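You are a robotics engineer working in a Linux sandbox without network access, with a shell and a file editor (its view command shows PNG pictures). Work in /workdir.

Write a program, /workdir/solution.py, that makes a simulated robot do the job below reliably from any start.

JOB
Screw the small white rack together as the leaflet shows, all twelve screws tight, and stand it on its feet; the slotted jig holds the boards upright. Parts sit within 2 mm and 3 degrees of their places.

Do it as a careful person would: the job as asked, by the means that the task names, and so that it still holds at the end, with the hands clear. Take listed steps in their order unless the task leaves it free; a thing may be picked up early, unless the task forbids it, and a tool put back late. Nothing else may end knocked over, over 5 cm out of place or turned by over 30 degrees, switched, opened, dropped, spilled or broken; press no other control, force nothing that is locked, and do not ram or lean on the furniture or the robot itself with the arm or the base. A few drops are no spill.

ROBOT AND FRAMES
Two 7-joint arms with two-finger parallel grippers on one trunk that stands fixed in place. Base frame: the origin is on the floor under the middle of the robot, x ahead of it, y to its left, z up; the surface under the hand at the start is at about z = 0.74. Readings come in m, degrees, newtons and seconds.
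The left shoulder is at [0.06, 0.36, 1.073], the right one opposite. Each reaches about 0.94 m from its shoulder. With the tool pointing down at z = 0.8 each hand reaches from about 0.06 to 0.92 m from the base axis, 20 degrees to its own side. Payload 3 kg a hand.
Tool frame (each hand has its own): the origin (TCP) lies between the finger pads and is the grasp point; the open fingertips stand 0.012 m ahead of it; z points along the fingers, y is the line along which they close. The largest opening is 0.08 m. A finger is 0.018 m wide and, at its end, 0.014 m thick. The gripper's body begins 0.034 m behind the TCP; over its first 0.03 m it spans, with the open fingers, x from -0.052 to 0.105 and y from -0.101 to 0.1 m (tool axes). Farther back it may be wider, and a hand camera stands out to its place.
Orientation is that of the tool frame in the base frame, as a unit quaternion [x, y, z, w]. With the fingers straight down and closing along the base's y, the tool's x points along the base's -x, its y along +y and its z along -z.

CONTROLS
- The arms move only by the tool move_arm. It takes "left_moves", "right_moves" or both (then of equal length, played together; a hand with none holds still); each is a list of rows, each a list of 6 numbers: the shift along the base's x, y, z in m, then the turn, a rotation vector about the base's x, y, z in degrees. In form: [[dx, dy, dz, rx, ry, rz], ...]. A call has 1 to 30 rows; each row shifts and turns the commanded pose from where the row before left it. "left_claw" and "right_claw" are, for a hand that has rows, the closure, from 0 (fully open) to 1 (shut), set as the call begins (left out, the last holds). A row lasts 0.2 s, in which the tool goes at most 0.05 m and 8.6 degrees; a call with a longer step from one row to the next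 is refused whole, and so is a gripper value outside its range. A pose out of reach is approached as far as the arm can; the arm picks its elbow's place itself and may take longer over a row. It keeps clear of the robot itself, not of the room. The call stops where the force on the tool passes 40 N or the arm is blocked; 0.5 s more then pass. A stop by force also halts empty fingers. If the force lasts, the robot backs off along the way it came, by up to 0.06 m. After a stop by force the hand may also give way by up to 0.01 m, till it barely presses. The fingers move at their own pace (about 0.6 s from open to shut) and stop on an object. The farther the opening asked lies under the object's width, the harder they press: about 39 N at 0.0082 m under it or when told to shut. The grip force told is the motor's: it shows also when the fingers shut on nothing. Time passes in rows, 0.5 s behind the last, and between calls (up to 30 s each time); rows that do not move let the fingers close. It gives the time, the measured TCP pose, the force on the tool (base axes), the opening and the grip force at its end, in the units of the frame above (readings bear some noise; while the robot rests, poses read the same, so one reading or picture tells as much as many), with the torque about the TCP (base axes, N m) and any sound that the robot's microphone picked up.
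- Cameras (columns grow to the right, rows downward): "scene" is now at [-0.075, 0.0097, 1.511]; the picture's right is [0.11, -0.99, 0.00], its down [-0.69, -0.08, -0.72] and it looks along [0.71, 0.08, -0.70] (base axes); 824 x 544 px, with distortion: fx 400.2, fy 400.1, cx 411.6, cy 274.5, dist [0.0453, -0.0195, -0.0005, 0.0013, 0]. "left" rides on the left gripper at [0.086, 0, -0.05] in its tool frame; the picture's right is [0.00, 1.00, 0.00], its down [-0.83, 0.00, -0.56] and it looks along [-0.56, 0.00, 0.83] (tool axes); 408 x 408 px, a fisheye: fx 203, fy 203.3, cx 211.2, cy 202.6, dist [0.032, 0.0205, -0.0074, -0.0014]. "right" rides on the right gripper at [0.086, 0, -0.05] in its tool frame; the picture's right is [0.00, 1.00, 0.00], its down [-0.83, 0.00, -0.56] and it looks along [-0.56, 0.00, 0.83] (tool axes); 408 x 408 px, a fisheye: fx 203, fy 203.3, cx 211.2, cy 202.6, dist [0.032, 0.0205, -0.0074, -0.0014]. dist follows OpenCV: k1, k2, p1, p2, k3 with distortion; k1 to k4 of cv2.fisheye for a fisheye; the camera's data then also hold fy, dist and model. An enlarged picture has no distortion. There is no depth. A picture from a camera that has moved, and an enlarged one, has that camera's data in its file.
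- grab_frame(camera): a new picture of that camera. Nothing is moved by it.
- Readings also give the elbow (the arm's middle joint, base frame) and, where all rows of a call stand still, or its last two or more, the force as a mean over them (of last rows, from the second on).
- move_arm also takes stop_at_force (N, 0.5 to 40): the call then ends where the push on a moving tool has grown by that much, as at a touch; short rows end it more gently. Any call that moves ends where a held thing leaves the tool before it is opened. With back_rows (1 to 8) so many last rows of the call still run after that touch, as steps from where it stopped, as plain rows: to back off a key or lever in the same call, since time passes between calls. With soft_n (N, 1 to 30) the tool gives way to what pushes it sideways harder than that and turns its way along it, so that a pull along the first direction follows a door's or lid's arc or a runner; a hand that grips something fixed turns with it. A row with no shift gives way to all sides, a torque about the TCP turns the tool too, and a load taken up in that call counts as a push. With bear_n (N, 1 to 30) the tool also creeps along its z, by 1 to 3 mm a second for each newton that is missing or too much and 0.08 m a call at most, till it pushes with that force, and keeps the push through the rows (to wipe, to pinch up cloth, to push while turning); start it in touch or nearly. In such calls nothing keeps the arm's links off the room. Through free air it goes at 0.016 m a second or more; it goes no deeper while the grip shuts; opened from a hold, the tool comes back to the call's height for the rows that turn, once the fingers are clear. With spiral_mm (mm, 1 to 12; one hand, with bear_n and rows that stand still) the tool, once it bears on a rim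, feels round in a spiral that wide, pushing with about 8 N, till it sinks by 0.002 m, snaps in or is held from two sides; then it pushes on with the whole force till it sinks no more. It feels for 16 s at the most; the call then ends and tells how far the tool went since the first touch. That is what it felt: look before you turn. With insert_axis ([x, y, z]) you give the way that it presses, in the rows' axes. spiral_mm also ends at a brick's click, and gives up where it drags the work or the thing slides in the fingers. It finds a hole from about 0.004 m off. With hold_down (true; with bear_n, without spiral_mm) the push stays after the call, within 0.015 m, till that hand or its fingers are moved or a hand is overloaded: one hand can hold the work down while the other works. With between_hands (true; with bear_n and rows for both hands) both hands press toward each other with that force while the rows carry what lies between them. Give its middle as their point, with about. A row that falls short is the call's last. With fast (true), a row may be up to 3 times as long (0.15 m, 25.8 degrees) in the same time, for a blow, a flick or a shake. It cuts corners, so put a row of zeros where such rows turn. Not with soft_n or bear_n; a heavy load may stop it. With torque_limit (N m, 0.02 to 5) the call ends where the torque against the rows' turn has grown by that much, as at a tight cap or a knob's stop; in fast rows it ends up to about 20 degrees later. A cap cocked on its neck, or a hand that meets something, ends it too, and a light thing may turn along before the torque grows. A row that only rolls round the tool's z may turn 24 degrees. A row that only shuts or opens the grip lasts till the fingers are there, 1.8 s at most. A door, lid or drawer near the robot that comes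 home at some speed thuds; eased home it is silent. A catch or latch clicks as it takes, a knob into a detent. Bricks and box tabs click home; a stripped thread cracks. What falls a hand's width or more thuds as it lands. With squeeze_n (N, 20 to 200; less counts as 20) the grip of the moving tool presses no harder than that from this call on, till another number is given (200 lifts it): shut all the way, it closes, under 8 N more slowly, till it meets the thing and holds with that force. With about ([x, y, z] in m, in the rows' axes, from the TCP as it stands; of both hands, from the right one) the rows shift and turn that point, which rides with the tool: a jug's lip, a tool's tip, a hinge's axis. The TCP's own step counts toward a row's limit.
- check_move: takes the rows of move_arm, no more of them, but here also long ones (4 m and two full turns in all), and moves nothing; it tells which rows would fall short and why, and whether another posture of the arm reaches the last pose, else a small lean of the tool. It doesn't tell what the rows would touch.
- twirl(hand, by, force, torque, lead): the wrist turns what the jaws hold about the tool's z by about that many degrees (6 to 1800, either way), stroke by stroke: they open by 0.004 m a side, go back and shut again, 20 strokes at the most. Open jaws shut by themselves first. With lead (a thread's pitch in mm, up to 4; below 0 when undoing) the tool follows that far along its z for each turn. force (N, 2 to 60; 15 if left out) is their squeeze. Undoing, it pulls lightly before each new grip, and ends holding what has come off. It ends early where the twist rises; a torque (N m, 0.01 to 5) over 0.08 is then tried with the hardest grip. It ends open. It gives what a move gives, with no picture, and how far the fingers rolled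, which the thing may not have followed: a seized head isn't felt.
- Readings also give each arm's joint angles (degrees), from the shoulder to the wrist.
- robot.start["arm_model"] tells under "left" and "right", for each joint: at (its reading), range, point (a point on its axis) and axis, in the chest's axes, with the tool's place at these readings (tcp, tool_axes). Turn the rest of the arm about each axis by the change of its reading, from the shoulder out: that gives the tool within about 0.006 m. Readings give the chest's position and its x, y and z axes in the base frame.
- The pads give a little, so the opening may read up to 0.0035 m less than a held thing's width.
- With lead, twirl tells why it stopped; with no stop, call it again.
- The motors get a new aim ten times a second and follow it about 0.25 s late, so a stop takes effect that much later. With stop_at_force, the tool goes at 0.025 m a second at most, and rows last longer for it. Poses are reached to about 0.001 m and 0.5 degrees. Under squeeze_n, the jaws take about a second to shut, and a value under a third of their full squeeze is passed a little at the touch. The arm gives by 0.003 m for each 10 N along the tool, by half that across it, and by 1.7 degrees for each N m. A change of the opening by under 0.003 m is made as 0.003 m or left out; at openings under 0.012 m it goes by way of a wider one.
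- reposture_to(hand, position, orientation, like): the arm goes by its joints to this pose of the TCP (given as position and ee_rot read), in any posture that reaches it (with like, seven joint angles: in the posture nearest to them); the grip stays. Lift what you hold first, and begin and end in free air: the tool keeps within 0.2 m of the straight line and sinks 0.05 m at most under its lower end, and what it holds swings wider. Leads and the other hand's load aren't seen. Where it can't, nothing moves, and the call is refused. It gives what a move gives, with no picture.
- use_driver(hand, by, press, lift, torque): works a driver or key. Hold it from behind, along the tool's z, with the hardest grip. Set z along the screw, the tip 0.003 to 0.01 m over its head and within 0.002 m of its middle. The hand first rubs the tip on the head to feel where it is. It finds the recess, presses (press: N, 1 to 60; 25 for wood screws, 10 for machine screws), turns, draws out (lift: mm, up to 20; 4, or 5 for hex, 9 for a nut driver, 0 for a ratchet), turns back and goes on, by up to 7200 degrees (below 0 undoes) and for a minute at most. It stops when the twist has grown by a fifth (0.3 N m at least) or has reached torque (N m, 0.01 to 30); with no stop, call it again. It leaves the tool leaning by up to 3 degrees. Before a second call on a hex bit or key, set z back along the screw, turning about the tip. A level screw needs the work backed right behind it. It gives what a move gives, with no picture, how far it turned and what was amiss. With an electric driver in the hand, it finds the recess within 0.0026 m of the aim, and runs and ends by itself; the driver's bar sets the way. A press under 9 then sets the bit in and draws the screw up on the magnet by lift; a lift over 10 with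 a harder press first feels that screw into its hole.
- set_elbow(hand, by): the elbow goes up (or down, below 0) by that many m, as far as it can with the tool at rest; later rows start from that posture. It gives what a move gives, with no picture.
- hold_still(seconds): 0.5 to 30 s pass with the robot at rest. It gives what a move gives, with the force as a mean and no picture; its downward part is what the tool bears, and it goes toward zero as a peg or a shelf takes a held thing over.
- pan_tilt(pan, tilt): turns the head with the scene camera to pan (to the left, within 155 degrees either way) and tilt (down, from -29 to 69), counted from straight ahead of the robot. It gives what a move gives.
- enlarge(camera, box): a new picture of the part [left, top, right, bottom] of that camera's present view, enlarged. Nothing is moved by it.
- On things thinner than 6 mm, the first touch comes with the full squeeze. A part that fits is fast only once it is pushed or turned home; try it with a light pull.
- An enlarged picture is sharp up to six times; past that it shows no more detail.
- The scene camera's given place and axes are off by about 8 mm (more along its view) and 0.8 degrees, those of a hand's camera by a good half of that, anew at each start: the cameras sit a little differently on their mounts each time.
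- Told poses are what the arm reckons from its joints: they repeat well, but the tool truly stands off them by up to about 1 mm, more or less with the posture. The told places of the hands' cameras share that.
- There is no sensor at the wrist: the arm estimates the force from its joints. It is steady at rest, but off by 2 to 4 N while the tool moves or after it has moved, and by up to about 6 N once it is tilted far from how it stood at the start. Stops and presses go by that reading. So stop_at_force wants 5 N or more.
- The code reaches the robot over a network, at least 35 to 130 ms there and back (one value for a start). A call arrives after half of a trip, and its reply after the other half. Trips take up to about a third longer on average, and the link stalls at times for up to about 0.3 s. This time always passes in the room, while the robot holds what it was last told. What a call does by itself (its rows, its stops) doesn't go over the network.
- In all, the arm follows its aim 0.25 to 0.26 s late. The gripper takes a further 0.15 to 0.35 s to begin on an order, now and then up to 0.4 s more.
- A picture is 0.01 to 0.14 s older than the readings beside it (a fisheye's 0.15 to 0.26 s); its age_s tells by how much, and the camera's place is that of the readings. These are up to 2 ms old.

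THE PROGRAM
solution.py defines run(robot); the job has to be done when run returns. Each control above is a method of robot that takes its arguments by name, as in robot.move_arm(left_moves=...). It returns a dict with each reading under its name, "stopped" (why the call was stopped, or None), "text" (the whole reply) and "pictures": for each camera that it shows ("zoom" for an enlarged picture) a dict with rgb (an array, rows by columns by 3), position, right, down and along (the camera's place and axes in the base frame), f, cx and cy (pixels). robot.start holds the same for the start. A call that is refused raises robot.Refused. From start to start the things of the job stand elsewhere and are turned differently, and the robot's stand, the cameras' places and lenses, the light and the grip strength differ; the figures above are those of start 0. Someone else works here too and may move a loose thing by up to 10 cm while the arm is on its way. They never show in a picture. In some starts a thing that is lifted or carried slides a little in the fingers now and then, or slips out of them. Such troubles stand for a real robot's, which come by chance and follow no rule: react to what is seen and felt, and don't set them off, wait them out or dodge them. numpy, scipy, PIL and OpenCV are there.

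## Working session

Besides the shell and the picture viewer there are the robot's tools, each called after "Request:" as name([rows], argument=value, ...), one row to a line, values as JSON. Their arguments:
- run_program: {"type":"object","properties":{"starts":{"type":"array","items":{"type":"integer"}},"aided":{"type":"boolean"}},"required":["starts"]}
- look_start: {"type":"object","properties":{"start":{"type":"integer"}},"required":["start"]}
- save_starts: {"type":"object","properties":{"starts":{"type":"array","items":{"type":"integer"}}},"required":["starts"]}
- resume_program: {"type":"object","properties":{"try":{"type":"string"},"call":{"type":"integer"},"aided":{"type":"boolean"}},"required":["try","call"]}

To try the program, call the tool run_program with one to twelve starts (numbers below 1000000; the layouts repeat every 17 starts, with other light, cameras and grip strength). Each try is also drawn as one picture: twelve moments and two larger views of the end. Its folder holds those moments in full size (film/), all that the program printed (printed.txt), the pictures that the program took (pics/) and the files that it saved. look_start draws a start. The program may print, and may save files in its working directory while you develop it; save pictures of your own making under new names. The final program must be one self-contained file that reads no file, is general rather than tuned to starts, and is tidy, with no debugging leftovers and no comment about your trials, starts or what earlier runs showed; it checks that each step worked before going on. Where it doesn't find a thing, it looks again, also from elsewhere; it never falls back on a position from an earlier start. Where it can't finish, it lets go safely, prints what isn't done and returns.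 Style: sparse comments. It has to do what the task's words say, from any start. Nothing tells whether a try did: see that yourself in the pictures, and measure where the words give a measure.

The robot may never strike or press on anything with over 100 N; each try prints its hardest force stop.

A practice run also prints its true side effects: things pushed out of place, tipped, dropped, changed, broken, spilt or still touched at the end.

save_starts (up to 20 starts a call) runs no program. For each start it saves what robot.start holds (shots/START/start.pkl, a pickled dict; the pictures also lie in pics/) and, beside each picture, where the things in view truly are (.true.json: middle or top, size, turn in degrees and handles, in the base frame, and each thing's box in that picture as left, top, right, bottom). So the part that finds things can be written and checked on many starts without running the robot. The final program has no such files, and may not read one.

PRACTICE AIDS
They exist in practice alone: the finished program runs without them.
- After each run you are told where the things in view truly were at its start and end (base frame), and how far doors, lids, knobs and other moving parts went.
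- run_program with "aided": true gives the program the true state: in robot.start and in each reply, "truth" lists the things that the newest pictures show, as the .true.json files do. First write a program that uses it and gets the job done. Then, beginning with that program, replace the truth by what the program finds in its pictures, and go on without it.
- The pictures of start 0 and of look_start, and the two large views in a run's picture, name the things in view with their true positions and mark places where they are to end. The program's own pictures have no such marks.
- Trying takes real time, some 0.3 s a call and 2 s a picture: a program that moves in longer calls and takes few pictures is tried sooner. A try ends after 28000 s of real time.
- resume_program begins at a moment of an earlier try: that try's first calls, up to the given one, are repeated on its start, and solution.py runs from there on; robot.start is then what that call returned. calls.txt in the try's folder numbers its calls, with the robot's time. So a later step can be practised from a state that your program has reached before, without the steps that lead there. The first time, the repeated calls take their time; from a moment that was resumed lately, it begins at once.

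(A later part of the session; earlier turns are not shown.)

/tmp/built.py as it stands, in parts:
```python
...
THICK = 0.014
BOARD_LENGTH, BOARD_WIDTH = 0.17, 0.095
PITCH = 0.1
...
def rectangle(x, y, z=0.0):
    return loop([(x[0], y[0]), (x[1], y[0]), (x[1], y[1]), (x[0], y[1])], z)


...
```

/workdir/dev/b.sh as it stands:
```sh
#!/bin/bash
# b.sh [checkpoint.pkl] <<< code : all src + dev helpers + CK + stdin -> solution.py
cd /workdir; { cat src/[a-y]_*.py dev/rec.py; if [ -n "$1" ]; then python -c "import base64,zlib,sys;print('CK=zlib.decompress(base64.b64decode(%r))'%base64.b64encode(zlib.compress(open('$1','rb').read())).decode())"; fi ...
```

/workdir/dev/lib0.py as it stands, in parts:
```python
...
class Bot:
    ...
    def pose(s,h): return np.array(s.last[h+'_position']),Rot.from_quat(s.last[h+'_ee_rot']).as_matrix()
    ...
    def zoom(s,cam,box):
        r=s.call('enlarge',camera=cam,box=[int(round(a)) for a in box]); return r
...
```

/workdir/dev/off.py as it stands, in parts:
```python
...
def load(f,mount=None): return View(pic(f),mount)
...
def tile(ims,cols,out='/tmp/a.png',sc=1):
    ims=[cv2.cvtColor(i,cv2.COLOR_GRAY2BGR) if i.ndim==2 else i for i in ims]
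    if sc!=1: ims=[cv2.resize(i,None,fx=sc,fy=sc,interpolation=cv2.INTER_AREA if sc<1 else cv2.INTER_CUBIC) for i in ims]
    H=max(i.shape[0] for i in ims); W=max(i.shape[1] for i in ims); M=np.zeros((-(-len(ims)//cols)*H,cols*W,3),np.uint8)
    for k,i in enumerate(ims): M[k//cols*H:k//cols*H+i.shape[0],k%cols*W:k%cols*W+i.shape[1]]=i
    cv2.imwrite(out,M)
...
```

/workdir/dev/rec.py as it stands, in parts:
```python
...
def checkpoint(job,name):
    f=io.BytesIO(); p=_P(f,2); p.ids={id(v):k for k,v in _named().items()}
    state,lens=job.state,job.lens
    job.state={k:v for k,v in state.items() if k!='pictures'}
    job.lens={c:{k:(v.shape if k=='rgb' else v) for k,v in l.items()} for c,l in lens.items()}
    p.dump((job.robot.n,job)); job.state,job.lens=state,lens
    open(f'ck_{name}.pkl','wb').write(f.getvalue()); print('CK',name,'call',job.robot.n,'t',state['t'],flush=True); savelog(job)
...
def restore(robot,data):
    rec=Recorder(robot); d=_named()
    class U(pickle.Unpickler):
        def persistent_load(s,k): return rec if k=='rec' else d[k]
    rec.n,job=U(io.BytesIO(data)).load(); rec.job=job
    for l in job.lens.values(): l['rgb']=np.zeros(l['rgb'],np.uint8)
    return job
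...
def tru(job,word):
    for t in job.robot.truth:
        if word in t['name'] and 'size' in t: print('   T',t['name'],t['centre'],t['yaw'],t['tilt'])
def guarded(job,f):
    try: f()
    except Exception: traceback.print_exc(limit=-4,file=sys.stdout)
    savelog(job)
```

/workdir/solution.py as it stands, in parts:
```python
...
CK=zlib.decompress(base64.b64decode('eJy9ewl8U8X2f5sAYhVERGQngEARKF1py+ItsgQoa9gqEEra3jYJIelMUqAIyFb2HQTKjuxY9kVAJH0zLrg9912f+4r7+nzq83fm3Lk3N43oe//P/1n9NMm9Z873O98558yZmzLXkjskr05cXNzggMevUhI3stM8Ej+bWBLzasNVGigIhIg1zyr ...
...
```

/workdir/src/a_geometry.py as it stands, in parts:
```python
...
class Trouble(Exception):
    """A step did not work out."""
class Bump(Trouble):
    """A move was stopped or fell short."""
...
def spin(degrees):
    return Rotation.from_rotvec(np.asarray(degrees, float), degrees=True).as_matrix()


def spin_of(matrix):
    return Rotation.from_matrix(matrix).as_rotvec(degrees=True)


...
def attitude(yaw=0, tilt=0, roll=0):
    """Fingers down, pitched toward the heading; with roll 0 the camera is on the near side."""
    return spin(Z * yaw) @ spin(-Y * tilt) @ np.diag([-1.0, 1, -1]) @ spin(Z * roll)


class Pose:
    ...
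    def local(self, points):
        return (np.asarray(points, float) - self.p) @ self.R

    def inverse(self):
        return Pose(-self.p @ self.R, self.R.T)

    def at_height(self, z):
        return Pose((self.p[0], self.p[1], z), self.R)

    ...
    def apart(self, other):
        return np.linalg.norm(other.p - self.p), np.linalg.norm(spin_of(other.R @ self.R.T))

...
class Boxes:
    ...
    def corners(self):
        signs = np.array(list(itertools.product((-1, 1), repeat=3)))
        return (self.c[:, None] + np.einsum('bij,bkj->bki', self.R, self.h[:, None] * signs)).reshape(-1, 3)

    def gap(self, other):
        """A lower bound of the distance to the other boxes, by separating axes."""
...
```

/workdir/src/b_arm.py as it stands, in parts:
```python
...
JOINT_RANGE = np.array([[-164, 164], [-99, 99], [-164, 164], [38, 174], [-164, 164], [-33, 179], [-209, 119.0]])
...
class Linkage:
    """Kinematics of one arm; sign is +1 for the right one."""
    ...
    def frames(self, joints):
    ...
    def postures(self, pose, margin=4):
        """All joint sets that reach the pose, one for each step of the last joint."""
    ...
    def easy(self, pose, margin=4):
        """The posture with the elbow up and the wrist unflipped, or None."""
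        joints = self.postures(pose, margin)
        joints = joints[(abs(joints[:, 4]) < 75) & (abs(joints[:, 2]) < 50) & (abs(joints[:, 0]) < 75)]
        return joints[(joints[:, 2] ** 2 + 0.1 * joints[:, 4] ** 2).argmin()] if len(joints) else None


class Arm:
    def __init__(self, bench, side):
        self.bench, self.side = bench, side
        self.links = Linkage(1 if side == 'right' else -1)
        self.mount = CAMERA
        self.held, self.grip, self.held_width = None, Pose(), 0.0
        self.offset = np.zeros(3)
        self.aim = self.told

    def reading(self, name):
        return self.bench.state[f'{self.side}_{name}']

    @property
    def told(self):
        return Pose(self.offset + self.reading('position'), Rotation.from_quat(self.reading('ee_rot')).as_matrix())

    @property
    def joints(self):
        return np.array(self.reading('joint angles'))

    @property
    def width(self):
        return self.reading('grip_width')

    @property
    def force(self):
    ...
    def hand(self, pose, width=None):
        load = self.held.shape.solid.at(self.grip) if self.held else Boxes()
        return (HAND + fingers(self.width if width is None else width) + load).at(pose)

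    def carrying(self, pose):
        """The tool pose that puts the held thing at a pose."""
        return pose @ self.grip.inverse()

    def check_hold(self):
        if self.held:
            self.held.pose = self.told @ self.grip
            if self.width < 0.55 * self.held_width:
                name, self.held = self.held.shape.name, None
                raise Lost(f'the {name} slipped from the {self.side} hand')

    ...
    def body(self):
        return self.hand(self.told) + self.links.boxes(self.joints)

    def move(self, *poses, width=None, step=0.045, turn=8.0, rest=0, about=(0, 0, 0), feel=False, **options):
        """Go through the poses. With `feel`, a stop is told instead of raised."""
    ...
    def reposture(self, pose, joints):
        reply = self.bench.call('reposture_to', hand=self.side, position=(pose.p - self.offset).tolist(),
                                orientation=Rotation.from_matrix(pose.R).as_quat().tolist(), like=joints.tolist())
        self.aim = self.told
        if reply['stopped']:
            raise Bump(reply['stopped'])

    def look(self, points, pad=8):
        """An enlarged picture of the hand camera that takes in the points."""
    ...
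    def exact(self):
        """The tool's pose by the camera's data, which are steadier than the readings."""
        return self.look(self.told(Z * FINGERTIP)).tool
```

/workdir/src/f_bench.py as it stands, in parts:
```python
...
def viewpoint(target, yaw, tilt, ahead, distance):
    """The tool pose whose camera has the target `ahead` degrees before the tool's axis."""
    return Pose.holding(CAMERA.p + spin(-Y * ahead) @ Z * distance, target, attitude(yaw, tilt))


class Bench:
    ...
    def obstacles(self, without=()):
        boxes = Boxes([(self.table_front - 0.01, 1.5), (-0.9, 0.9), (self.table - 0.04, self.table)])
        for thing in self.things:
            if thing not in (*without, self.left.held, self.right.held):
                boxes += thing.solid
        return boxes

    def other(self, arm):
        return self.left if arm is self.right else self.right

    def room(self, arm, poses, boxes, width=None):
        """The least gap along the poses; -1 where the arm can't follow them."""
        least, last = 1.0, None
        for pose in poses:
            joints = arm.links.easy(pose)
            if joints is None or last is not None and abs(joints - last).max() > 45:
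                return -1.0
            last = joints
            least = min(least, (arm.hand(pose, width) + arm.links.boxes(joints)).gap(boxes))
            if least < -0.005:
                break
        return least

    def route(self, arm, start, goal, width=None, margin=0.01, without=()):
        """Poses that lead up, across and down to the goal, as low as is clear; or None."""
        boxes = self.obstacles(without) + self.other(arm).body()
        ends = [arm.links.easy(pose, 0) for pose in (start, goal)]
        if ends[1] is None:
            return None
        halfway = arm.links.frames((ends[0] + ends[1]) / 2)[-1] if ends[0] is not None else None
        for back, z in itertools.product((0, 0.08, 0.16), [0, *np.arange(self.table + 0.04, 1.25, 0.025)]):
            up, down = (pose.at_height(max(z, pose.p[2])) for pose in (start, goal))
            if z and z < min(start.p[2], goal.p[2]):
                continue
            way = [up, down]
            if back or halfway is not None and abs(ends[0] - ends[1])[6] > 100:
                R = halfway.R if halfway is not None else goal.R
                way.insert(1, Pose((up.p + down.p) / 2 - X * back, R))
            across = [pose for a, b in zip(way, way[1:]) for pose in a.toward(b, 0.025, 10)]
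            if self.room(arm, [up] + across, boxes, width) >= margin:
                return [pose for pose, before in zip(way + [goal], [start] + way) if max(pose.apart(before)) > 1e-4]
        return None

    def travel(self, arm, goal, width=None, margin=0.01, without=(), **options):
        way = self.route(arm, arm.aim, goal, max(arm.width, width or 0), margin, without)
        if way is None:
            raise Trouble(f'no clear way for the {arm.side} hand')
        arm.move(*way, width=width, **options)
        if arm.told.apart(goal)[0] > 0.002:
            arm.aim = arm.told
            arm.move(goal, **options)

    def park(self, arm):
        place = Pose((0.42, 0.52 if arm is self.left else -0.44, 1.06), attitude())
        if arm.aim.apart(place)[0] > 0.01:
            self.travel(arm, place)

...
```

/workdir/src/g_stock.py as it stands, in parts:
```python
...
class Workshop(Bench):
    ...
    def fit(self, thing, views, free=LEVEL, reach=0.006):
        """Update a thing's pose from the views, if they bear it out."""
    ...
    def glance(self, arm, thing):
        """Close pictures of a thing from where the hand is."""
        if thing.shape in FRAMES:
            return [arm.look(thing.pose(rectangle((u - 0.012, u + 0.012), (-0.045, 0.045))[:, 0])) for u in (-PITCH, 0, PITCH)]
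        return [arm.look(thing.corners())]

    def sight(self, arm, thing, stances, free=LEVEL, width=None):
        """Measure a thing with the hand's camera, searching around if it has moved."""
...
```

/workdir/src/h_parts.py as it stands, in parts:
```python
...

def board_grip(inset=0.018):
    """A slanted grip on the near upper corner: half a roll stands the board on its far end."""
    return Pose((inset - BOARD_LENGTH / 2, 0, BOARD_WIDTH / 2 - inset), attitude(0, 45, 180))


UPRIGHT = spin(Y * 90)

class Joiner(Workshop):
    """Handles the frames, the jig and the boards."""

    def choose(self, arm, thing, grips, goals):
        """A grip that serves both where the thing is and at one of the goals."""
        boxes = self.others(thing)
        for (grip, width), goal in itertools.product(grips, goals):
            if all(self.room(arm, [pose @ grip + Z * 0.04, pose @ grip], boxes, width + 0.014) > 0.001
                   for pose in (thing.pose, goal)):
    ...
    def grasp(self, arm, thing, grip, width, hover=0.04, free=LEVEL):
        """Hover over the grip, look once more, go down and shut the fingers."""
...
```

Request:
resume_program(try="015_start18", call=76, aided=true)

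```text
start 18: the program ran to its end; ended at 121 s after 18 calls; force stops 0; side effects: dr shelf3 is still touched; picture: runs/017_start18/film.png
truly, at the start (base frame, m): small ladder frame middle [0.645, 0.0, 0.747], turned -90.0 degrees; small shelf board middle [0.75, 0.464, 0.795], turned -4.0 degrees; small shelf board middle [0.746, 0.415, 0.795], turned -4.0 degrees; small shelf board middle [0.743, 0.365, 0.795], turned -4.0 degrees; small ladder frame middle [0.735, 0.258, 0.765], turned -4.0 degrees; black screw middle [0.646, -0.18, 0.743], turned 124.0 degrees; slotted jig middle [0.787, 0.015, 0.76], turned -91.0 degrees; shelf board insert middle [0.741, 0.34, 0.755], turned -94.0 degrees; screw holder middle [0.73, -0.3, 0.775], turned -90.0 degrees; cross screwdriver middle [0.824, -0.345, 0.843], turned -90.0 degrees; electric cross screwdriver middle [0.822, -0.256, 0.901], turned -90.0 degrees; way bar (green end pushed in: it drives in; red: o middle [0.817, -0.256, 0.85], slid to 0.005 (shut -0.005, open 0.005); electric cross screwdriver shaft middle [0.823, -0.255, 0.797], turned to -0.1 degrees (shut 0.0, open 360.0)
truly, at the end (base frame, m): small ladder frame middle [0.734, 0.258, 0.779], turned -4.0 degrees; small shelf board middle [0.75, 0.464, 0.795], turned -4.0 degrees; small shelf board middle [0.746, 0.415, 0.795], turned -4.0 degrees; small shelf board middle [0.742, 0.365, 0.839], turned -4.0 degrees; small ladder frame middle [0.735, 0.258, 0.765], turned -4.0 degrees; shelf board insert middle [0.741, 0.34, 0.755], turned -94.0 degrees; slotted jig middle [0.625, 0.015, 0.76], turned -89.0 degrees; desk fan speed dial middle [0.3, -0.795, 0.997], turned to 0.0 degrees (shut 0.0, open 120.0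); desk fan middle [0.3, -0.865, 1.149], turned -180.0 degrees
truly, parts that move: way bar (green end pushed in: it drives in; red: o slides from -5 (shut) to 5 (open) mm: 5 at the start, 5 to 5 on the way, 5 at the end; electric cross screwdriver shaft turns from 0 (shut) to 360 (open) degrees: -0.1 at the start, -0.1 to -0.1 on the way, -0.1 at the end; desk fan speed dial turns from 0 (shut) to 120 (open) degrees: 0 at the start, 0 to 0 on the way, 0 at the end
  94.8 fit jig True 226 0.59 [0.7858 0.0152 0.779 ] [ 0.    0.   -1.28]
 106.6 fit jig True 190 0.5 [0.6236 0.0155 0.7787] [0. 0. 1.]
CK jig call 85 t 106.6
 109.6 fit board True 82 0.6 [0.7406 0.3645 0.7948] [ 0.    0.   -3.74]
 115.8 fit board True 90 1.0 [0.7409 0.3647 0.7941] [ 0.    0.   -4.04]
0.014 31.9
   T small shelf board [0.75, 0.464, 0.795] -4.0 90
   T small shelf board [0.746, 0.415, 0.795] -4.0 90
   T small shelf board [0.742, 0.365, 0.839] -4.0 90
   T shelf board insert [0.741, 0.34, 0.755] -94.0 0
Traceback (most recent call last):
  File "solution.py", line 1166, in guarded
    try: f()
         ~^^
  File "solution.py", line 1179, in go
    j.travel(L,L.carrying(slot+Z*.006),rest=2); j.robot.tag='over'; print(b.pose.p,L.joints)
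    ~~~~~~~~^^^^^^^^^^^^^^^^^^^^^^^^^^^^^^^^^^
  File "solution.py", line 833, in travel
    raise Trouble(f'no clear way for the {arm.side} hand')
<run_path>.Trouble: no clear way for the left hand
```

```bash
cd /workdir && cat >> dev/off.py <<'EOF'
exec(open('/workdir/dev/rec.py').read())
class _Dummy:
    start={}; Refused=Exception
def ck(f): return restore(_Dummy(),open(f,'rb').read())
def runviews(run):
    """[(log entry, View)] of a run folder"""
    L=pickle.load(open(f'{run}/log.pkl','rb')); fs=sorted(glob.glob(f'{run}/pics/*zoom.png'),key=lambda f:int(os.path.basename(f).split('_')[0]))
    fs=fs[-len(L):] if len(fs)>len(L) else fs; out=[]
    for l,f in zip(L,fs):
        if l['cam']=='scene': v=load(f); v.pose=v.pose@Pose(**l['mount'])
        else: v=load(f,Pose(**l['mount']))
        l['file']=f; out.append((l,v))
    return out
EOF
cat > /tmp/t.py <<'EOF'
exec(open('/workdir/dev/off.py').read())
j=ck('runs/017_start18/ck_jig.pkl'); L=j.left; b=j.boards[0]
L.held=b; L.grip=board_grip().inverse()
start=b.pose@board_grip()+Z*.045
slot=j.jig.pose@Pose((0,PITCH,BOARD_LENGTH/2),UPRIGHT); goal=L.carrying(slot+Z*.006)
print(goal.p,goal.R)
for p in(start,goal):
    print(L.links.easy(p,0))
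    for z in (1.0,1.05,1.1): print(z,L.links.easy(p.at_height(z)))
ends=[L.links.easy(p,0) for p in(start,goal)]
EOF
python /tmp/t.py
```

```text
[0.6513 0.116  0.9367] [[ 0.707   0.0174 -0.707 ]
 [ 0.0123 -0.9998 -0.0123]
 [-0.7071 -0.     -0.7071]]
[  -5.9326   30.3366    1.1121  134.7738  -13.2402  -30.2901 -176.    ]
1.0 [ -16.5471   11.5927    6.9454  134.678   -43.3471  -13.7113 -149.    ]
1.05 [ 43.2634   5.9192 -37.0166 129.6915  69.5101   1.6354 114.    ]
1.1 None
[  16.7826   62.432     1.248    40.4163   13.9297  119.7514 -159.    ]
1.0 None
1.05 None
1.1 None
```

```bash
cd /workdir && cat > /tmp/t.py <<'EOF'
exec(open('/workdir/dev/off.py').read())
K=Linkage(-1)
def best(p):
    q=K.postures(p,2)
    if not len(q): return '     --      '
    e=K.easy(p,2)
    if e is None: return '  (hard)     '
    return '%4d%4d%5d'%(e[2],e[4],e[5])
for tilt,roll in((45,0),(45,180),(35,0)):
  for y in(-0.15,0.0,0.2,.4):
    print('tilt',tilt,'roll',roll,'y',y,'(q3 q5 q6) for x=.55 .6 .65 .7 .75')
    for z in(.83,.9,.94,1.02):
        print('  ',z,' |'.join(best(Pose((x,y,z),attitude(0,tilt,roll))) for x in(.55,.6,.65,.7,.75)))
EOF
python /tmp/t.py
```

```text
tilt 45 roll 0 y -0.15 (q3 q5 q6) for x=.55 .6 .65 .7 .75
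   0.83  -20 -68   22 |  -8 -73   26 |  -4 -71   27 |  -5 -63   26 |  -5 -53   28
   0.9   -2 -73   32 |  -3 -70   31 |  -6 -63   28 |  -4 -59   29 |  -6 -48   30
   0.94   -1 -69   34 |  -3 -66   32 |  -4 -61   30 |  -4 -55   30 |  -5 -47   32
   1.02   -5 -59   36 |  -3 -57   35 |  -2 -54   35 |  -2 -50   35 |  -4 -42   36
tilt 45 roll 0 y 0.0 (q3 q5 q6) for x=.55 .6 .65 .7 .75
   0.83   (hard)      |  (hard)      | -47 -67   -4 | -28 -74    5 | -12 -74   12
   0.9   (hard)      |  (hard)      | -31 -73    8 | -15 -74   13 |  -5 -70   16
   0.94   (hard)      | -38 -73   11 | -19 -73   14 |  -3 -74   19 |  -6 -63   17
   1.02    5 -73   27 |  -1 -70   24 |  -1 -66   23 |  -1 -61   22 |  -3 -53   22
tilt 45 roll 0 y 0.2 (q3 q5 q6) for x=.55 .6 .65 .7 .75
   0.83   (hard)      |  (hard)      | -20  14  -30 |  -2  32  -28 |  -5  35  -21
   0.9  -40  19  -30 |  -6  36  -30 |  -3  40  -27 |  -5  43  -21 | -12  42  -14
   0.94   -2  48  -30 |  -2  49  -27 |  -2  53  -23 |  -7  61  -17 | -22  33  -10
   1.02   (hard)      |  (hard)      |  (hard)      |  -2 -73    5 |  -4 -60    5
tilt 45 roll 0 y 0.4 (q3 q5 q6) for x=.55 .6 .65 .7 .75
   0.83   (hard)      |  (hard)      |  (hard)      |  (hard)      |   0  -8  -25
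   0.9   (hard)      |  (hard)      |   0  -9  -29 |   1  -9  -24 |   1 -10  -19
   0.94   (hard)      |   0 -12  -28 |   0 -12  -24 |   1 -12  -19 |   3 -12  -14
   1.02   -3 -38  -16 |   0 -40  -15 |   6 -46  -12 |  15 -23   -8 |  10   9   -5
tilt 45 roll 180 y -0.15 (q3 q5 q6) for x=.55 .6 .65 .7 .75
   0.83  -12 -74   26 |  -8 -73   26 |  -4 -71   27 |  -5 -63   26 |  -5 -53   28
   0.9   -2 -73   32 |  -3 -70   31 |  -6 -63   28 |  -4 -59   29 |  -6 -48   30
   0.94   -1 -69   34 |  -3 -66   32 |  -4 -61   30 |  -4 -55   30 |  -5 -47   32
   1.02   -5 -59   36 |  -3 -57   35 |  -2 -54   35 |  -2 -50   35 |  -4 -42   36
tilt 45 roll 180 y 0.0 (q3 q5 q6) for x=.55 .6 .65 .7 .75
   0.83   (hard)      |  (hard)      | -44 -73   -2 | -28 -74    5 | -12 -74   12
   0.9   (hard)      |  (hard)      | -31 -73    8 | -15 -74   13 |  -5 -70   16
   0.94   (hard)      | -38 -73   11 | -19 -73   14 |  -3 -74   19 |  -6 -63   17
   1.02    5 -73   27 |  -1 -70   24 |  -1 -66   23 |  -1 -61   22 |  -3 -53   22
tilt 45 roll 180 y 0.2 (q3 q5 q6) for x=.55 .6 .65 .7 .75
   0.83   (hard)      |  (hard)      | -20  14  -30 |  -2  32  -28 |  -5  35  -21
   0.9  -40  19  -30 |  -6  36  -30 |  -3  40  -27 |  -5  43  -21 | -12  42  -14
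   0.94   -2  48  -30 |  -2  49  -27 |  -7  50  -22 | -15  50  -16 | -22  33  -10
   1.02   (hard)      |  (hard)      |  (hard)      |  -2 -73    5 |  -4 -60    5
tilt 45 roll 180 y 0.4 (q3 q5 q6) for x=.55 .6 .65 .7 .75
   0.83   (hard)      |  (hard)      |  (hard)      |  (hard)      |   0  -8  -25
   0.9   (hard)      |  (hard)      |   0  -9  -29 |   1  -9  -24 |   1 -10  -19
   0.94   (hard)      |   0 -12  -28 |   0 -12  -24 |   1 -12  -19 |   3 -12  -14
   1.02   -3 -38  -16 |   0 -40  -15 |   6 -46  -12 |  15 -23   -8 |  10   9   -5
tilt 35 roll 0 y -0.15 (q3 q5 q6) for x=.55 .6 .65 .7 .75
   0.83   -4 -60   26 |  -4 -54   26 |  -5 -48   26 |  -5 -39   28 |  -4 -32   33
   0.9   -3 -53   29 |  -3 -49   29 |  -4 -43   30 |  -4 -37   32 |  -4 -30   36
   0.94   -1 -50   32 |  -3 -45   32 |  -3 -41   33 |  -4 -35   34 |  -4 -29   39
   1.02   -2 -42   38 |  -3 -39   38 |  -3 -35   39 |  -2 -32   41 |  -1 -28   46
tilt 35 roll 0 y 0.0 (q3 q5 q6) for x=.55 .6 .65 .7 .75
   0.83  -29 -73    6 | -13 -74   12 |  -5 -70   14 |  -7 -58   13 |  -6 -46   15
   0.9   -3 -72   19 |  -4 -66   18 |  -3 -59   17 |  -4 -50   18 |  -4 -40   19
   0.94    0 -65   21 |  -4 -58   19 |  -4 -52   19 |  -4 -45   20 |  -4 -37   22
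   1.02    2 -50   27 |  -1 -46   26 |   0 -42   26 |  -1 -37   27 |  -2 -31   29
tilt 35 roll 0 y 0.2 (q3 q5 q6) for x=.55 .6 .65 .7 .75
   0.83   -3  34  -28 |  -4  36  -23 |  -7  37  -17 | -13  29  -11 | -16   9   -6
   0.9   -3  62  -20 | -17  66  -13 | -26  31   -8 |  -5 -65    3 |  -8 -41    3
   0.94   (hard)      | -25 -73    1 |  -3 -66    5 |  -5 -51    5 |  -5 -34    6
   1.02    2 -47   10 |   0 -44   10 |   0 -39   11 |   0 -32   12 |  -1 -25   15
tilt 35 roll 0 y 0.4 (q3 q5 q6) for x=.55 .6 .65 .7 .75
   0.83   (hard)      |   1  -7  -26 |   1  -8  -21 |   2  -8  -15 |   3  -6  -10
   0.9    0 -14  -21 |   2 -14  -17 |   3 -15  -13 |   5  -9   -8 |   5   3   -3
   0.94    1 -31  -14 |   6 -34  -10 |  12 -13   -7 |   7  10   -3 |   3  10    0
   1.02   -1  18    2 |   0  18    2 |  -1  15    4 |   0  10    7 |   0   7   10
```

```bash
cd /workdir && cat > /tmp/t.py <<'EOF'
exec(open('/workdir/dev/off.py').read())
K=Linkage(-1)
def comfort(q):
    m=np.minimum(q-JOINT_RANGE[:,0],JOINT_RANGE[:,1]-q)
    return (np.maximum(30-m,0)**2).sum(1)+np.maximum(30-q[:,5],0)**2+0.1*q[:,2]**2+0.05*q[:,0]**2
def best(p):
    q=K.postures(p,2)
    if not len(q): return '--'
    c=comfort(q); return ' '.join('%4d'%v for v in q[c.argmin()])+' c%4d'%c.min()
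for tilt,roll in((55,0),(60,0),(90,0),(90,180)):
    print('tilt',tilt,'roll',roll)
    for y in(-0.15,0.05,0.2):
        print('  y',y,' |'.join(best(Pose((x,y,.88),attitude(0,tilt,roll))) for x in(.58,.69)))
for tilt in(30,35):
    for y in(.3,.56): print('pick',tilt,y,' |'.join(best(Pose((x,y,.83),attitude(0,tilt,180))) for x in(.65,.8)))
EOF
python /tmp/t.py
```

```text
tilt 55 roll 0
  y -0.15   -4   73   72  103 -133   82  109 c 955 |   8   64   51   81 -118   59  106 c 560
  y 0.05  -40   73   77  133 -142   79  107 c1101 | -32   69   71  113 -138   64  103 c 777
  y 0.2   32   14  -13  135 -148   26 -195 c 546 |  29   28  -16  112 -149   15 -194 c 750
tilt 60 roll 0
  y -0.15   -3   73   70  104 -137   83  112 c1060 |   2   72   62   83 -133   67  106 c 685
  y 0.05   70   27  -36  124 -123   26 -199 c 791 | -32   71   71  114 -145   66  106 c 988
  y 0.2   33   14  -13  138 -150   33 -192 c 508 |  28   27  -13  116 -152   23 -192 c 603
tilt 90 roll 0
  y -0.15   71   47  -17  100 -111   63 -205 c 958 |  74   64  -38   80 -100   43 -206 c1157
  y 0.05   48   30   -5  131 -134   75 -191 c 265 |  54   41  -21  112 -136   60 -188 c 279
  y 0.2   41   24  -14  146 -150   78 -180 c 392 |  46   35  -25  126 -153   65 -176 c 545
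tilt 90 roll 180
  y -0.15   40   47   17  102 -127   80  -33 c 114 |  36   56   15   83 -132   69  -38 c  88
  y 0.05   34   30    8  132 -137   79  -14 c  80 |  39   38   -5  113 -141   65  -14 c 131
  y 0.2   41   24  -14  146 -150   78    0 c 391 |  46   35  -25  126 -153   65    4 c 545
pick 30 0.3  -46   40   46  122 -104   21  -96 c 398 | -28   53   35   94  -75   22 -125 c 232
pick 30 0.56   19   37  -35  117   94   22   87 c 193 | -52   60   41   89  -59   20 -163 c 401
pick 35 0.3  -43   39   43  122 -117   19  -82 c 396 | -36   58   44   94  -95   25 -114 c 289
pick 35 0.56   17   36  -33  117  106   23   75 c 179 |  11   54  -30   88   83   23  106 c 425
```

```bash
cd /workdir && python - <<'EOF'
def sub(f,a,b,n=1):
    s=open(f).read(); assert a in s,(f,a); open(f,'w').write(s.replace(a,b,n))
sub('src/b_arm.py','''

class Arm:''','''
    def roomy(self, pose):
        """Postures far from the joints' limits and from a straight wrist, the best first."""
        joints = self.postures(pose)
        slack = np.minimum(joints - JOINT_RANGE[:, 0], JOINT_RANGE[:, 1] - joints)
        cost = ((np.maximum(30 - slack, 0) ** 2).sum(1) + np.maximum(30 - joints[:, 5], 0) ** 2
                + 0.1 * joints[:, 2] ** 2 + 0.05 * joints[:, 0] ** 2)
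        return joints[cost.argsort()]

    def nearest(self, pose, start):
        joints = self.postures(pose, 1)
        return joints[((joints - start) ** 2).sum(1).argmin()] if len(joints) else None


class Arm:''')
sub('src/b_arm.py','''    @property
    def width(self):''','''    @property
    def flipped(self):
        return abs(self.joints[4]) > 85 or abs(self.joints[2]) > 60

    @property
    def width(self):''')
sub('src/b_arm.py','''        self.aim = self.told
        if reply['stopped']:
            raise Bump(reply['stopped'])
''','''        self.aim = self.told
        self.check_hold()
        if reply['stopped']:
            raise Bump(reply['stopped'])
''')
s=open('src/f_bench.py').read()
a=s.index('    def room('); b=s.index('    def route(')
s=s[:a]+'''    def room(self, arm, poses, boxes, width=None, start=None):
        """The least gap along the poses, from the joints `start` or in easy postures; -1 where the arm can't follow."""
        least, last = 1.0, start
        for pose in poses:
            joints = arm.links.easy(pose) if start is None else arm.links.nearest(pose, last)
            if joints is None or last is not None and abs(joints - last).max() > 45:
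                return -1.0
            last = joints
            least = min(least, (arm.hand(pose, width) + arm.links.boxes(joints)).gap(boxes))
            if least < -0.005:
                break
        return least

'''+s[b:]
a=s.index('    def travel('); b=s.index('    def park(')
s=s[:a]+'''    def swing(self, arm, goal, margin=0.02):
        """Go by the joints, from and to as low above the ends as is clear, for a change of posture."""
        boxes = self.obstacles() + self.other(arm).body()
        for rise, drop in sorted(itertools.product(np.arange(0, 0.25, 0.04), repeat=2), key=sum):
            up, down = arm.aim + Z * rise, goal + Z * drop
            first, last = arm.links.nearest(up, arm.joints), arm.links.easy(down)
            if last is None:
                last = next(iter(arm.links.roomy(down)), None)
            if first is None or last is None:
                continue
            if all((arm.hand(arm.links.frames(joints)[-1]) + arm.links.boxes(joints)).gap(boxes) > margin
                   for joints in np.linspace(first, last, 25)):
                if rise:
                    arm.move(up)
                arm.reposture(down, last)
                return
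        raise Trouble(f'no clear way for the {arm.side} hand')

    def travel(self, arm, goal, width=None, margin=0.01, without=(), **options):
        way = None if arm.flipped else self.route(arm, arm.aim, goal, max(arm.width, width or 0), margin, without)
        if way is None:
            self.swing(arm, goal)
        arm.move(*way or [goal], width=width, **options)
        if arm.told.apart(goal)[0] > 0.002:
            arm.aim = arm.told
            arm.move(goal, **options)

'''+s[b:]
open('src/f_bench.py','w').write(s)
s=open('src/h_parts.py').read()
a=s.index('def board_grip('); b=s.index('class Joiner')
s=s[:a]+'''BOARD_GRIP = Pose((-0.01, 0, BOARD_WIDTH / 2 - 0.013), attitude(0, 10))
UPRIGHT = spin(Y * 90) @ spin(X * 180)


'''+s[b:]
open('src/h_parts.py','w').write(s)
EOF
dev/b.sh runs/017_start18/ck_jig.pkl <<'EOF'
def run(robot):
    j=restore(robot,CK); j.__class__=Joiner; L,R=j.left,j.right
    def go():
        b=j.boards[0]; j.robot.tag='board'
        j.sight(L,b,[(0,15,10,.25,0)])
        j.grasp(L,b,BOARD_GRIP,THICK); print(L.width,L.reading('finger_force'),L.joints,L.links.easy(L.told))
        L.move(L.aim+Z*.045,step=.015,rest=2); j.robot.tag='lifted'; j.glance(L,b)
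        slot=j.jig.pose@Pose((0,PITCH,BOARD_LENGTH/2),UPRIGHT)
        t=j.state['t']; j.travel(L,L.carrying(slot+Z*.006),rest=2); j.robot.tag='over'; print(b.pose.p,L.joints,L.links.roomy(L.told)[0],j.state['t']-t,L.force)
        v=j.glance(L,j.jig); tru(j,'board')
        R_=viewpoint(slot.p-Z*.06,65,30,5,.3); j.travel(R,R_,rest=2); j.robot.tag='side'; R.look(b.corners()); R.look(j.jig.pose(rectangle((-.06,.06),(.08,.12),0.01)[:,0])); tru(j,'board')
        checkpoint(j,'side')
        s=L.move(L.aim-Z*.04,step=.003,feel=True,stop_at_force=8); print(s,L.force,b.pose.p[2]-.085-j.jig.pose.p[2])
        R.look(j.jig.pose(rectangle((-.06,.06),(.08,.12),0.01)[:,0]))
    guarded(j,go)
EOF
```

```text
(no output)
```

Request:
resume_program(try="017_start18", call=85, aided=true)

```text
start 18: the program ran to its end; ended at 127 s after 16 calls; force stops 0; side effects: dr shelf3 is still touched; picture: runs/018_start18/film.png
truly, at the start (base frame, m): small ladder frame middle [0.645, 0.0, 0.747], turned -90.0 degrees; small shelf board middle [0.75, 0.464, 0.795], turned -4.0 degrees; small shelf board middle [0.746, 0.415, 0.795], turned -4.0 degrees; small shelf board middle [0.743, 0.365, 0.795], turned -4.0 degrees; small ladder frame middle [0.735, 0.258, 0.765], turned -4.0 degrees; black screw middle [0.646, -0.18, 0.743], turned 124.0 degrees; slotted jig middle [0.787, 0.015, 0.76], turned -91.0 degrees; shelf board insert middle [0.741, 0.34, 0.755], turned -94.0 degrees; screw holder middle [0.73, -0.3, 0.775], turned -90.0 degrees; cross screwdriver middle [0.824, -0.345, 0.843], turned -90.0 degrees; electric cross screwdriver middle [0.822, -0.256, 0.901], turned -90.0 degrees; way bar (green end pushed in: it drives in; red: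 o middle [0.817, -0.256, 0.85], slid to 0.005 (shut -0.005, open 0.005); electric cross screwdriver shaft middle [0.823, -0.255, 0.797], turned to -0.1 degrees (shut 0.0, open 360.0)
truly, at the end (base frame, m): small ladder frame middle [0.734, 0.258, 0.779], turned -4.0 degrees; small shelf board middle [0.75, 0.464, 0.795], turned -4.0 degrees; small shelf board middle [0.746, 0.415, 0.795], turned -4.0 degrees; small shelf board middle [0.621, 0.118, 0.871], turned 17.0 degrees; small ladder frame middle [0.735, 0.258, 0.765], turned -4.0 degrees; slotted jig middle [0.625, 0.015, 0.76], turned -89.0 degrees; shelf board insert middle [0.741, 0.34, 0.755], turned -94.0 degrees; electric cross screwdriver middle [0.822, -0.256, 0.901], turned -90.0 degrees; rack leaflet middle [1.038, 0.077, 0.873], turned -89.0 degrees
truly, parts that move: way bar (green end pushed in: it drives in; red: o slides from -5 (shut) to 5 (open) mm: 5 at the start, 5 to 5 on the way, 5 at the end; electric cross screwdriver shaft turns from 0 (shut) to 360 (open) degrees: -0.1 at the start, -0.1 to -0.1 on the way, -0.1 at the end; desk fan speed dial turns from 0 (shut) to 120 (open) degrees: 0 at the start, 0 to 0 on the way, 0 at the end
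 109.5 fit board True 78 0.57 [0.7406 0.3645 0.7952] [ 0.    0.   -3.66]
 111.2 fit board True 121 0.89 [0.7421 0.3651 0.7935] [ 0.    0.   -4.14]
0.014 31.7 [ -1.9  36.6   1.4 107.1   0.8  25.9  -5.7] [ -0.3356  36.4839  -0.1421 107.2607   2.8061  25.8769  -7.    ]
[0.6219 0.1166 0.8694] [  21.4   22.9   12.1  137.8 -142.2   66.2  -16.1] [  30.0477   22.5302    3.8569  137.4456 -140.9895   64.3784  -14.    ] 7.0 [-0.7 -0.3 -1.3]
   T small shelf board [0.75, 0.464, 0.795] -4.0 90
   T small shelf board [0.746, 0.415, 0.795] -4.0 90
   T small shelf board [0.621, 0.118, 0.871] 15.0 90
   T small shelf board [0.75, 0.464, 0.795] -4.0 90
   T small shelf board [0.746, 0.415, 0.795] -4.0 90
   T small shelf board [0.621, 0.118, 0.871] 17.0 90
   T shelf board insert [0.741, 0.34, 0.755] -94.0 0
CK side call 101 t 127.0
Traceback (most recent call last):
  File "solution.py", line 1197, in guarded
    try: f()
         ~^^
  File "solution.py", line 1213, in go
    s=L.move(L.aim-Z*.04,step=.003,feel=True,stop_at_force=8); print(s,L.force,b.pose.p[2]-.085-j.jig.pose.p[2])
             ~~~~~^~~~~~
TypeError: unsupported operand type(s) for -: 'Pose' and 'float'
```

```bash
cd /workdir && python - <<'EOF'
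def sub(f,a,b,n=1):
    s=open(f).read(); assert a in s,(f,a); open(f,'w').write(s.replace(a,b,n))
sub('src/a_geometry.py','''    @property
    def yaw''','''    def __sub__(self, shift):
        return Pose(self.p - shift, self.R)

    @property
    def yaw''')
EOF
sed -i 's/+ Z \* -/- Z * /g' src/*.py
cat > /tmp/t.py <<'EOF'
exec(open('/workdir/dev/off.py').read())
V=runviews('runs/018_start18'); print([(l['tag'],l['cam']) for l,v in V])
tile([v.rgb[:,:,::-1] for l,v in V[-3:]],3,sc=1.2)
EOF
python /tmp/t.py
```

```text
[('board', 'left'), ('board', 'left'), ('lifted', 'left'), ('over', 'left'), ('side', 'right'), ('side', 'right')]
```

View /tmp/a.png

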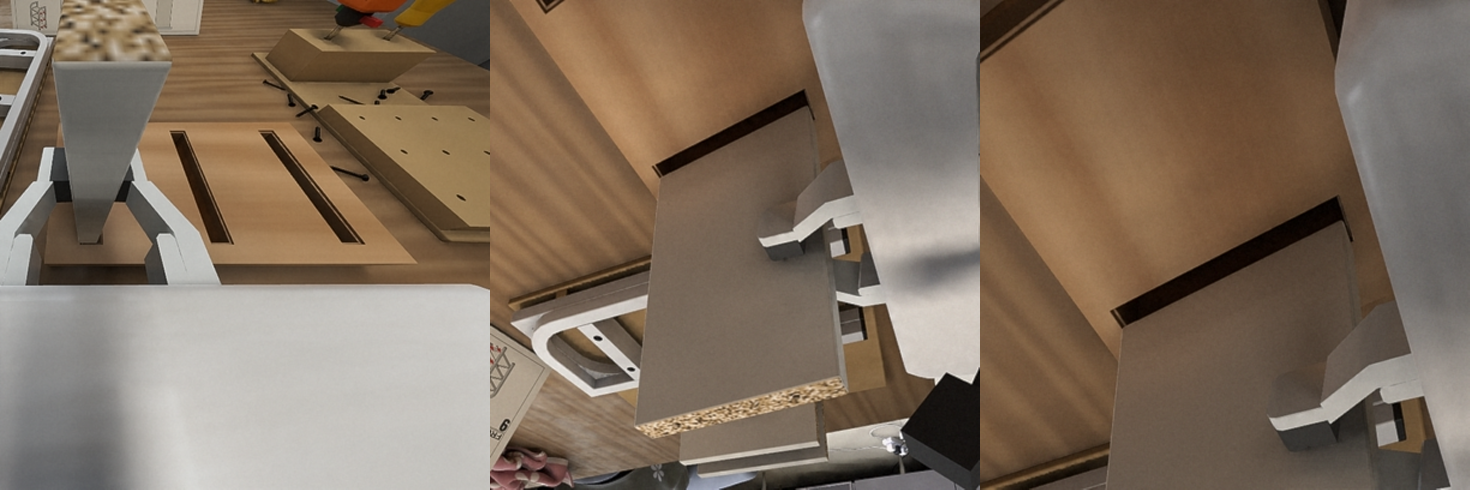

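```bash
cd /workdir && dev/b.sh runs/018_start18/ck_side.pkl <<'EOF'
def run(robot):
    j=restore(robot,CK); j.__class__=Joiner; L,R=j.left,j.right; b=L.held
    def pics():
        L.look(j.jig.pose(rectangle((-.06,-.04),(.09,.11),0.0)[:,0])); R.look(j.jig.pose(rectangle((-.055,-.03),(.09,.11))[:,0]))
    def rep(s):
        e=L.exact()@L.grip; low=j.jig.pose.local(e(X*.085))*1e3; print(s and s[:150],L.force,'low',low.round(2),'rot',spin_of(j.jig.pose.R.T@e.R@UPRIGHT.T).round(2),round(j.state['t'],1))
    def go():
        j.fit(j.jig,j.glance(L,j.jig)); rep(''); pics()
        rep(L.move(L.aim-Z*.04,step=.003,feel=True,stop_at_force=8)); pics()
        for k in range(2):
            s=L.move(rest=3,feel=True,bear_n=10,spiral_mm=3,insert_axis=[0,0,-1]); print(j.robot.last['text'][:400]); rep(s); pics()
        tru(j,'jig')
    guarded(j,go)
EOF
```

```text
(no output)
```

Request:
resume_program(try="018_start18", call=101, aided=true)

```text
start 18: the program ran to its end; ended at 156 s after 16 calls; force stops 0; side effects: dr shelf3 is still touched; picture: runs/019_start18/film.png
truly, at the start (base frame, m): small ladder frame middle [0.645, 0.0, 0.747], turned -90.0 degrees; small shelf board middle [0.75, 0.464, 0.795], turned -4.0 degrees; small shelf board middle [0.746, 0.415, 0.795], turned -4.0 degrees; small shelf board middle [0.743, 0.365, 0.795], turned -4.0 degrees; small ladder frame middle [0.735, 0.258, 0.765], turned -4.0 degrees; black screw middle [0.646, -0.18, 0.743], turned 124.0 degrees; slotted jig middle [0.787, 0.015, 0.76], turned -91.0 degrees; shelf board insert middle [0.741, 0.34, 0.755], turned -94.0 degrees; screw holder middle [0.73, -0.3, 0.775], turned -90.0 degrees; cross screwdriver middle [0.824, -0.345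, 0.843], turned -90.0 degrees; electric cross screwdriver middle [0.822, -0.256, 0.901], turned -90.0 degrees; way bar (green end pushed in: it drives in; red: o middle [0.817, -0.256, 0.85], slid to 0.005 (shut -0.005, open 0.005); electric cross screwdriver shaft middle [0.823, -0.255, 0.797], turned to -0.1 degrees (shut 0.0, open 360.0)
truly, at the end (base frame, m): small ladder frame middle [0.734, 0.258, 0.779], turned -4.0 degrees; small shelf board middle [0.75, 0.464, 0.795], turned -4.0 degrees; small shelf board middle [0.746, 0.415, 0.795], turned -4.0 degrees; small shelf board middle [0.623, 0.112, 0.833], turned 91.0 degrees; small ladder frame middle [0.735, 0.258, 0.765], turned -4.0 degrees; black screw middle [0.646, -0.18, 0.743], turned 124.0 degrees; slotted jig middle [0.626, 0.013, 0.76], turned -88.0 degrees; shelf board insert middle [0.741, 0.34, 0.755], turned -94.0 degrees; electric cross screwdriver middle [0.822, -0.256, 0.901], turned -90.0 degrees; way bar (green end pushed in: it drives in; red: o middle [0.817, -0.256, 0.85], slid to 0.005 (shut -0.005, open 0.005); rack leaflet middle [1.038, 0.077, 0.873], turned -89.0 degrees; screw holder middle [0.73, -0.3, 0.775], turned -90.0 degrees
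truly, parts that move: way bar (green end pushed in: it drives in; red: o slides from -5 (shut) to 5 (open) mm: 5 at the start, 5 to 5 on the way, 5 at the end; electric cross screwdriver shaft turns from 0 (shut) to 360 (open) degrees: -0.1 at the start, -0.1 to -0.1 on the way, -0.1 at the end; desk fan speed dial turns from 0 (shut) to 120 (open) degrees: 0 at the start, 0 to 0 on the way, 0 at the end
 127.0 fit jig True 188 0.77 [0.6232 0.0151 0.7786] [0.   0.   1.13]
 [ 0.8  0.6 -0.1] low [  0.26 102.3    6.18] rot [ 0.16 -0.01 -0.21] 127.0
stopped in row 5 (left hand): the force on the tool changed by as much as was asked; the commanded pose now lies on the row's line, as far along as th [ 0.6 -0.3  0.3] low [  1.31 101.81   0.16] rot [ 0.14  0.   -0.2 ] 129.0
t: 138.1
left_position: [0.5885, 0.1143, 0.8422]
left_ee_rot: [0.772, 0.003, 0.636, -0.013]
left_ft_force: [-0.6, -0.1, 2.4]
left_mean force: [-0.26, -0.52, 5.89]
left_wrist_torque: [0.33, 0.19, 0.25]
left_grip_width: 0.014
left_finger_force: 31.9
left_joint angles: [22.4, 29.1, 11.4, 135.1, -143.0, 68.8, -15.4]
left_elbow: [0.2609, 0.259, 1.31]
right_position: [0.5921, 0.0501, 1.0479]
right_ee_ro
stopped in row 3 (left hand): it sank and bears again, or is held from two sides; the commanded pose is now the measured one [-0.6 -0.1  2.4] low [  1.02 100.22 -32.26] rot [ 0.95  0.7  -0.25] 138.1
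t: 155.6
left_position: [0.5882, 0.111, 0.8412]
left_ee_rot: [0.771, 0.008, 0.637, -0.019]
left_ft_force: [-0.7, 3.6, 7.0]
left_mean force: [-0.83, 0.81, 7.47]
left_wrist_torque: [0.39, 0.0, 0.1]
left_grip_width: 0.014
left_finger_force: 31.8
left_joint angles: [23.4, 29.7, 11.1, 134.5, -141.3, 69.4, -15.8]
left_elbow: [0.2618, 0.255, 1.3069]
right_position: [0.592, 0.0502, 1.048]
right_ee_rot: [-
None [-0.7  3.6  7. ] low [  1.15  97.71 -33.14] rot [1.13 0.45 0.67] 155.6
   T slotted jig [0.626, 0.013, 0.76] -88.0 0
```

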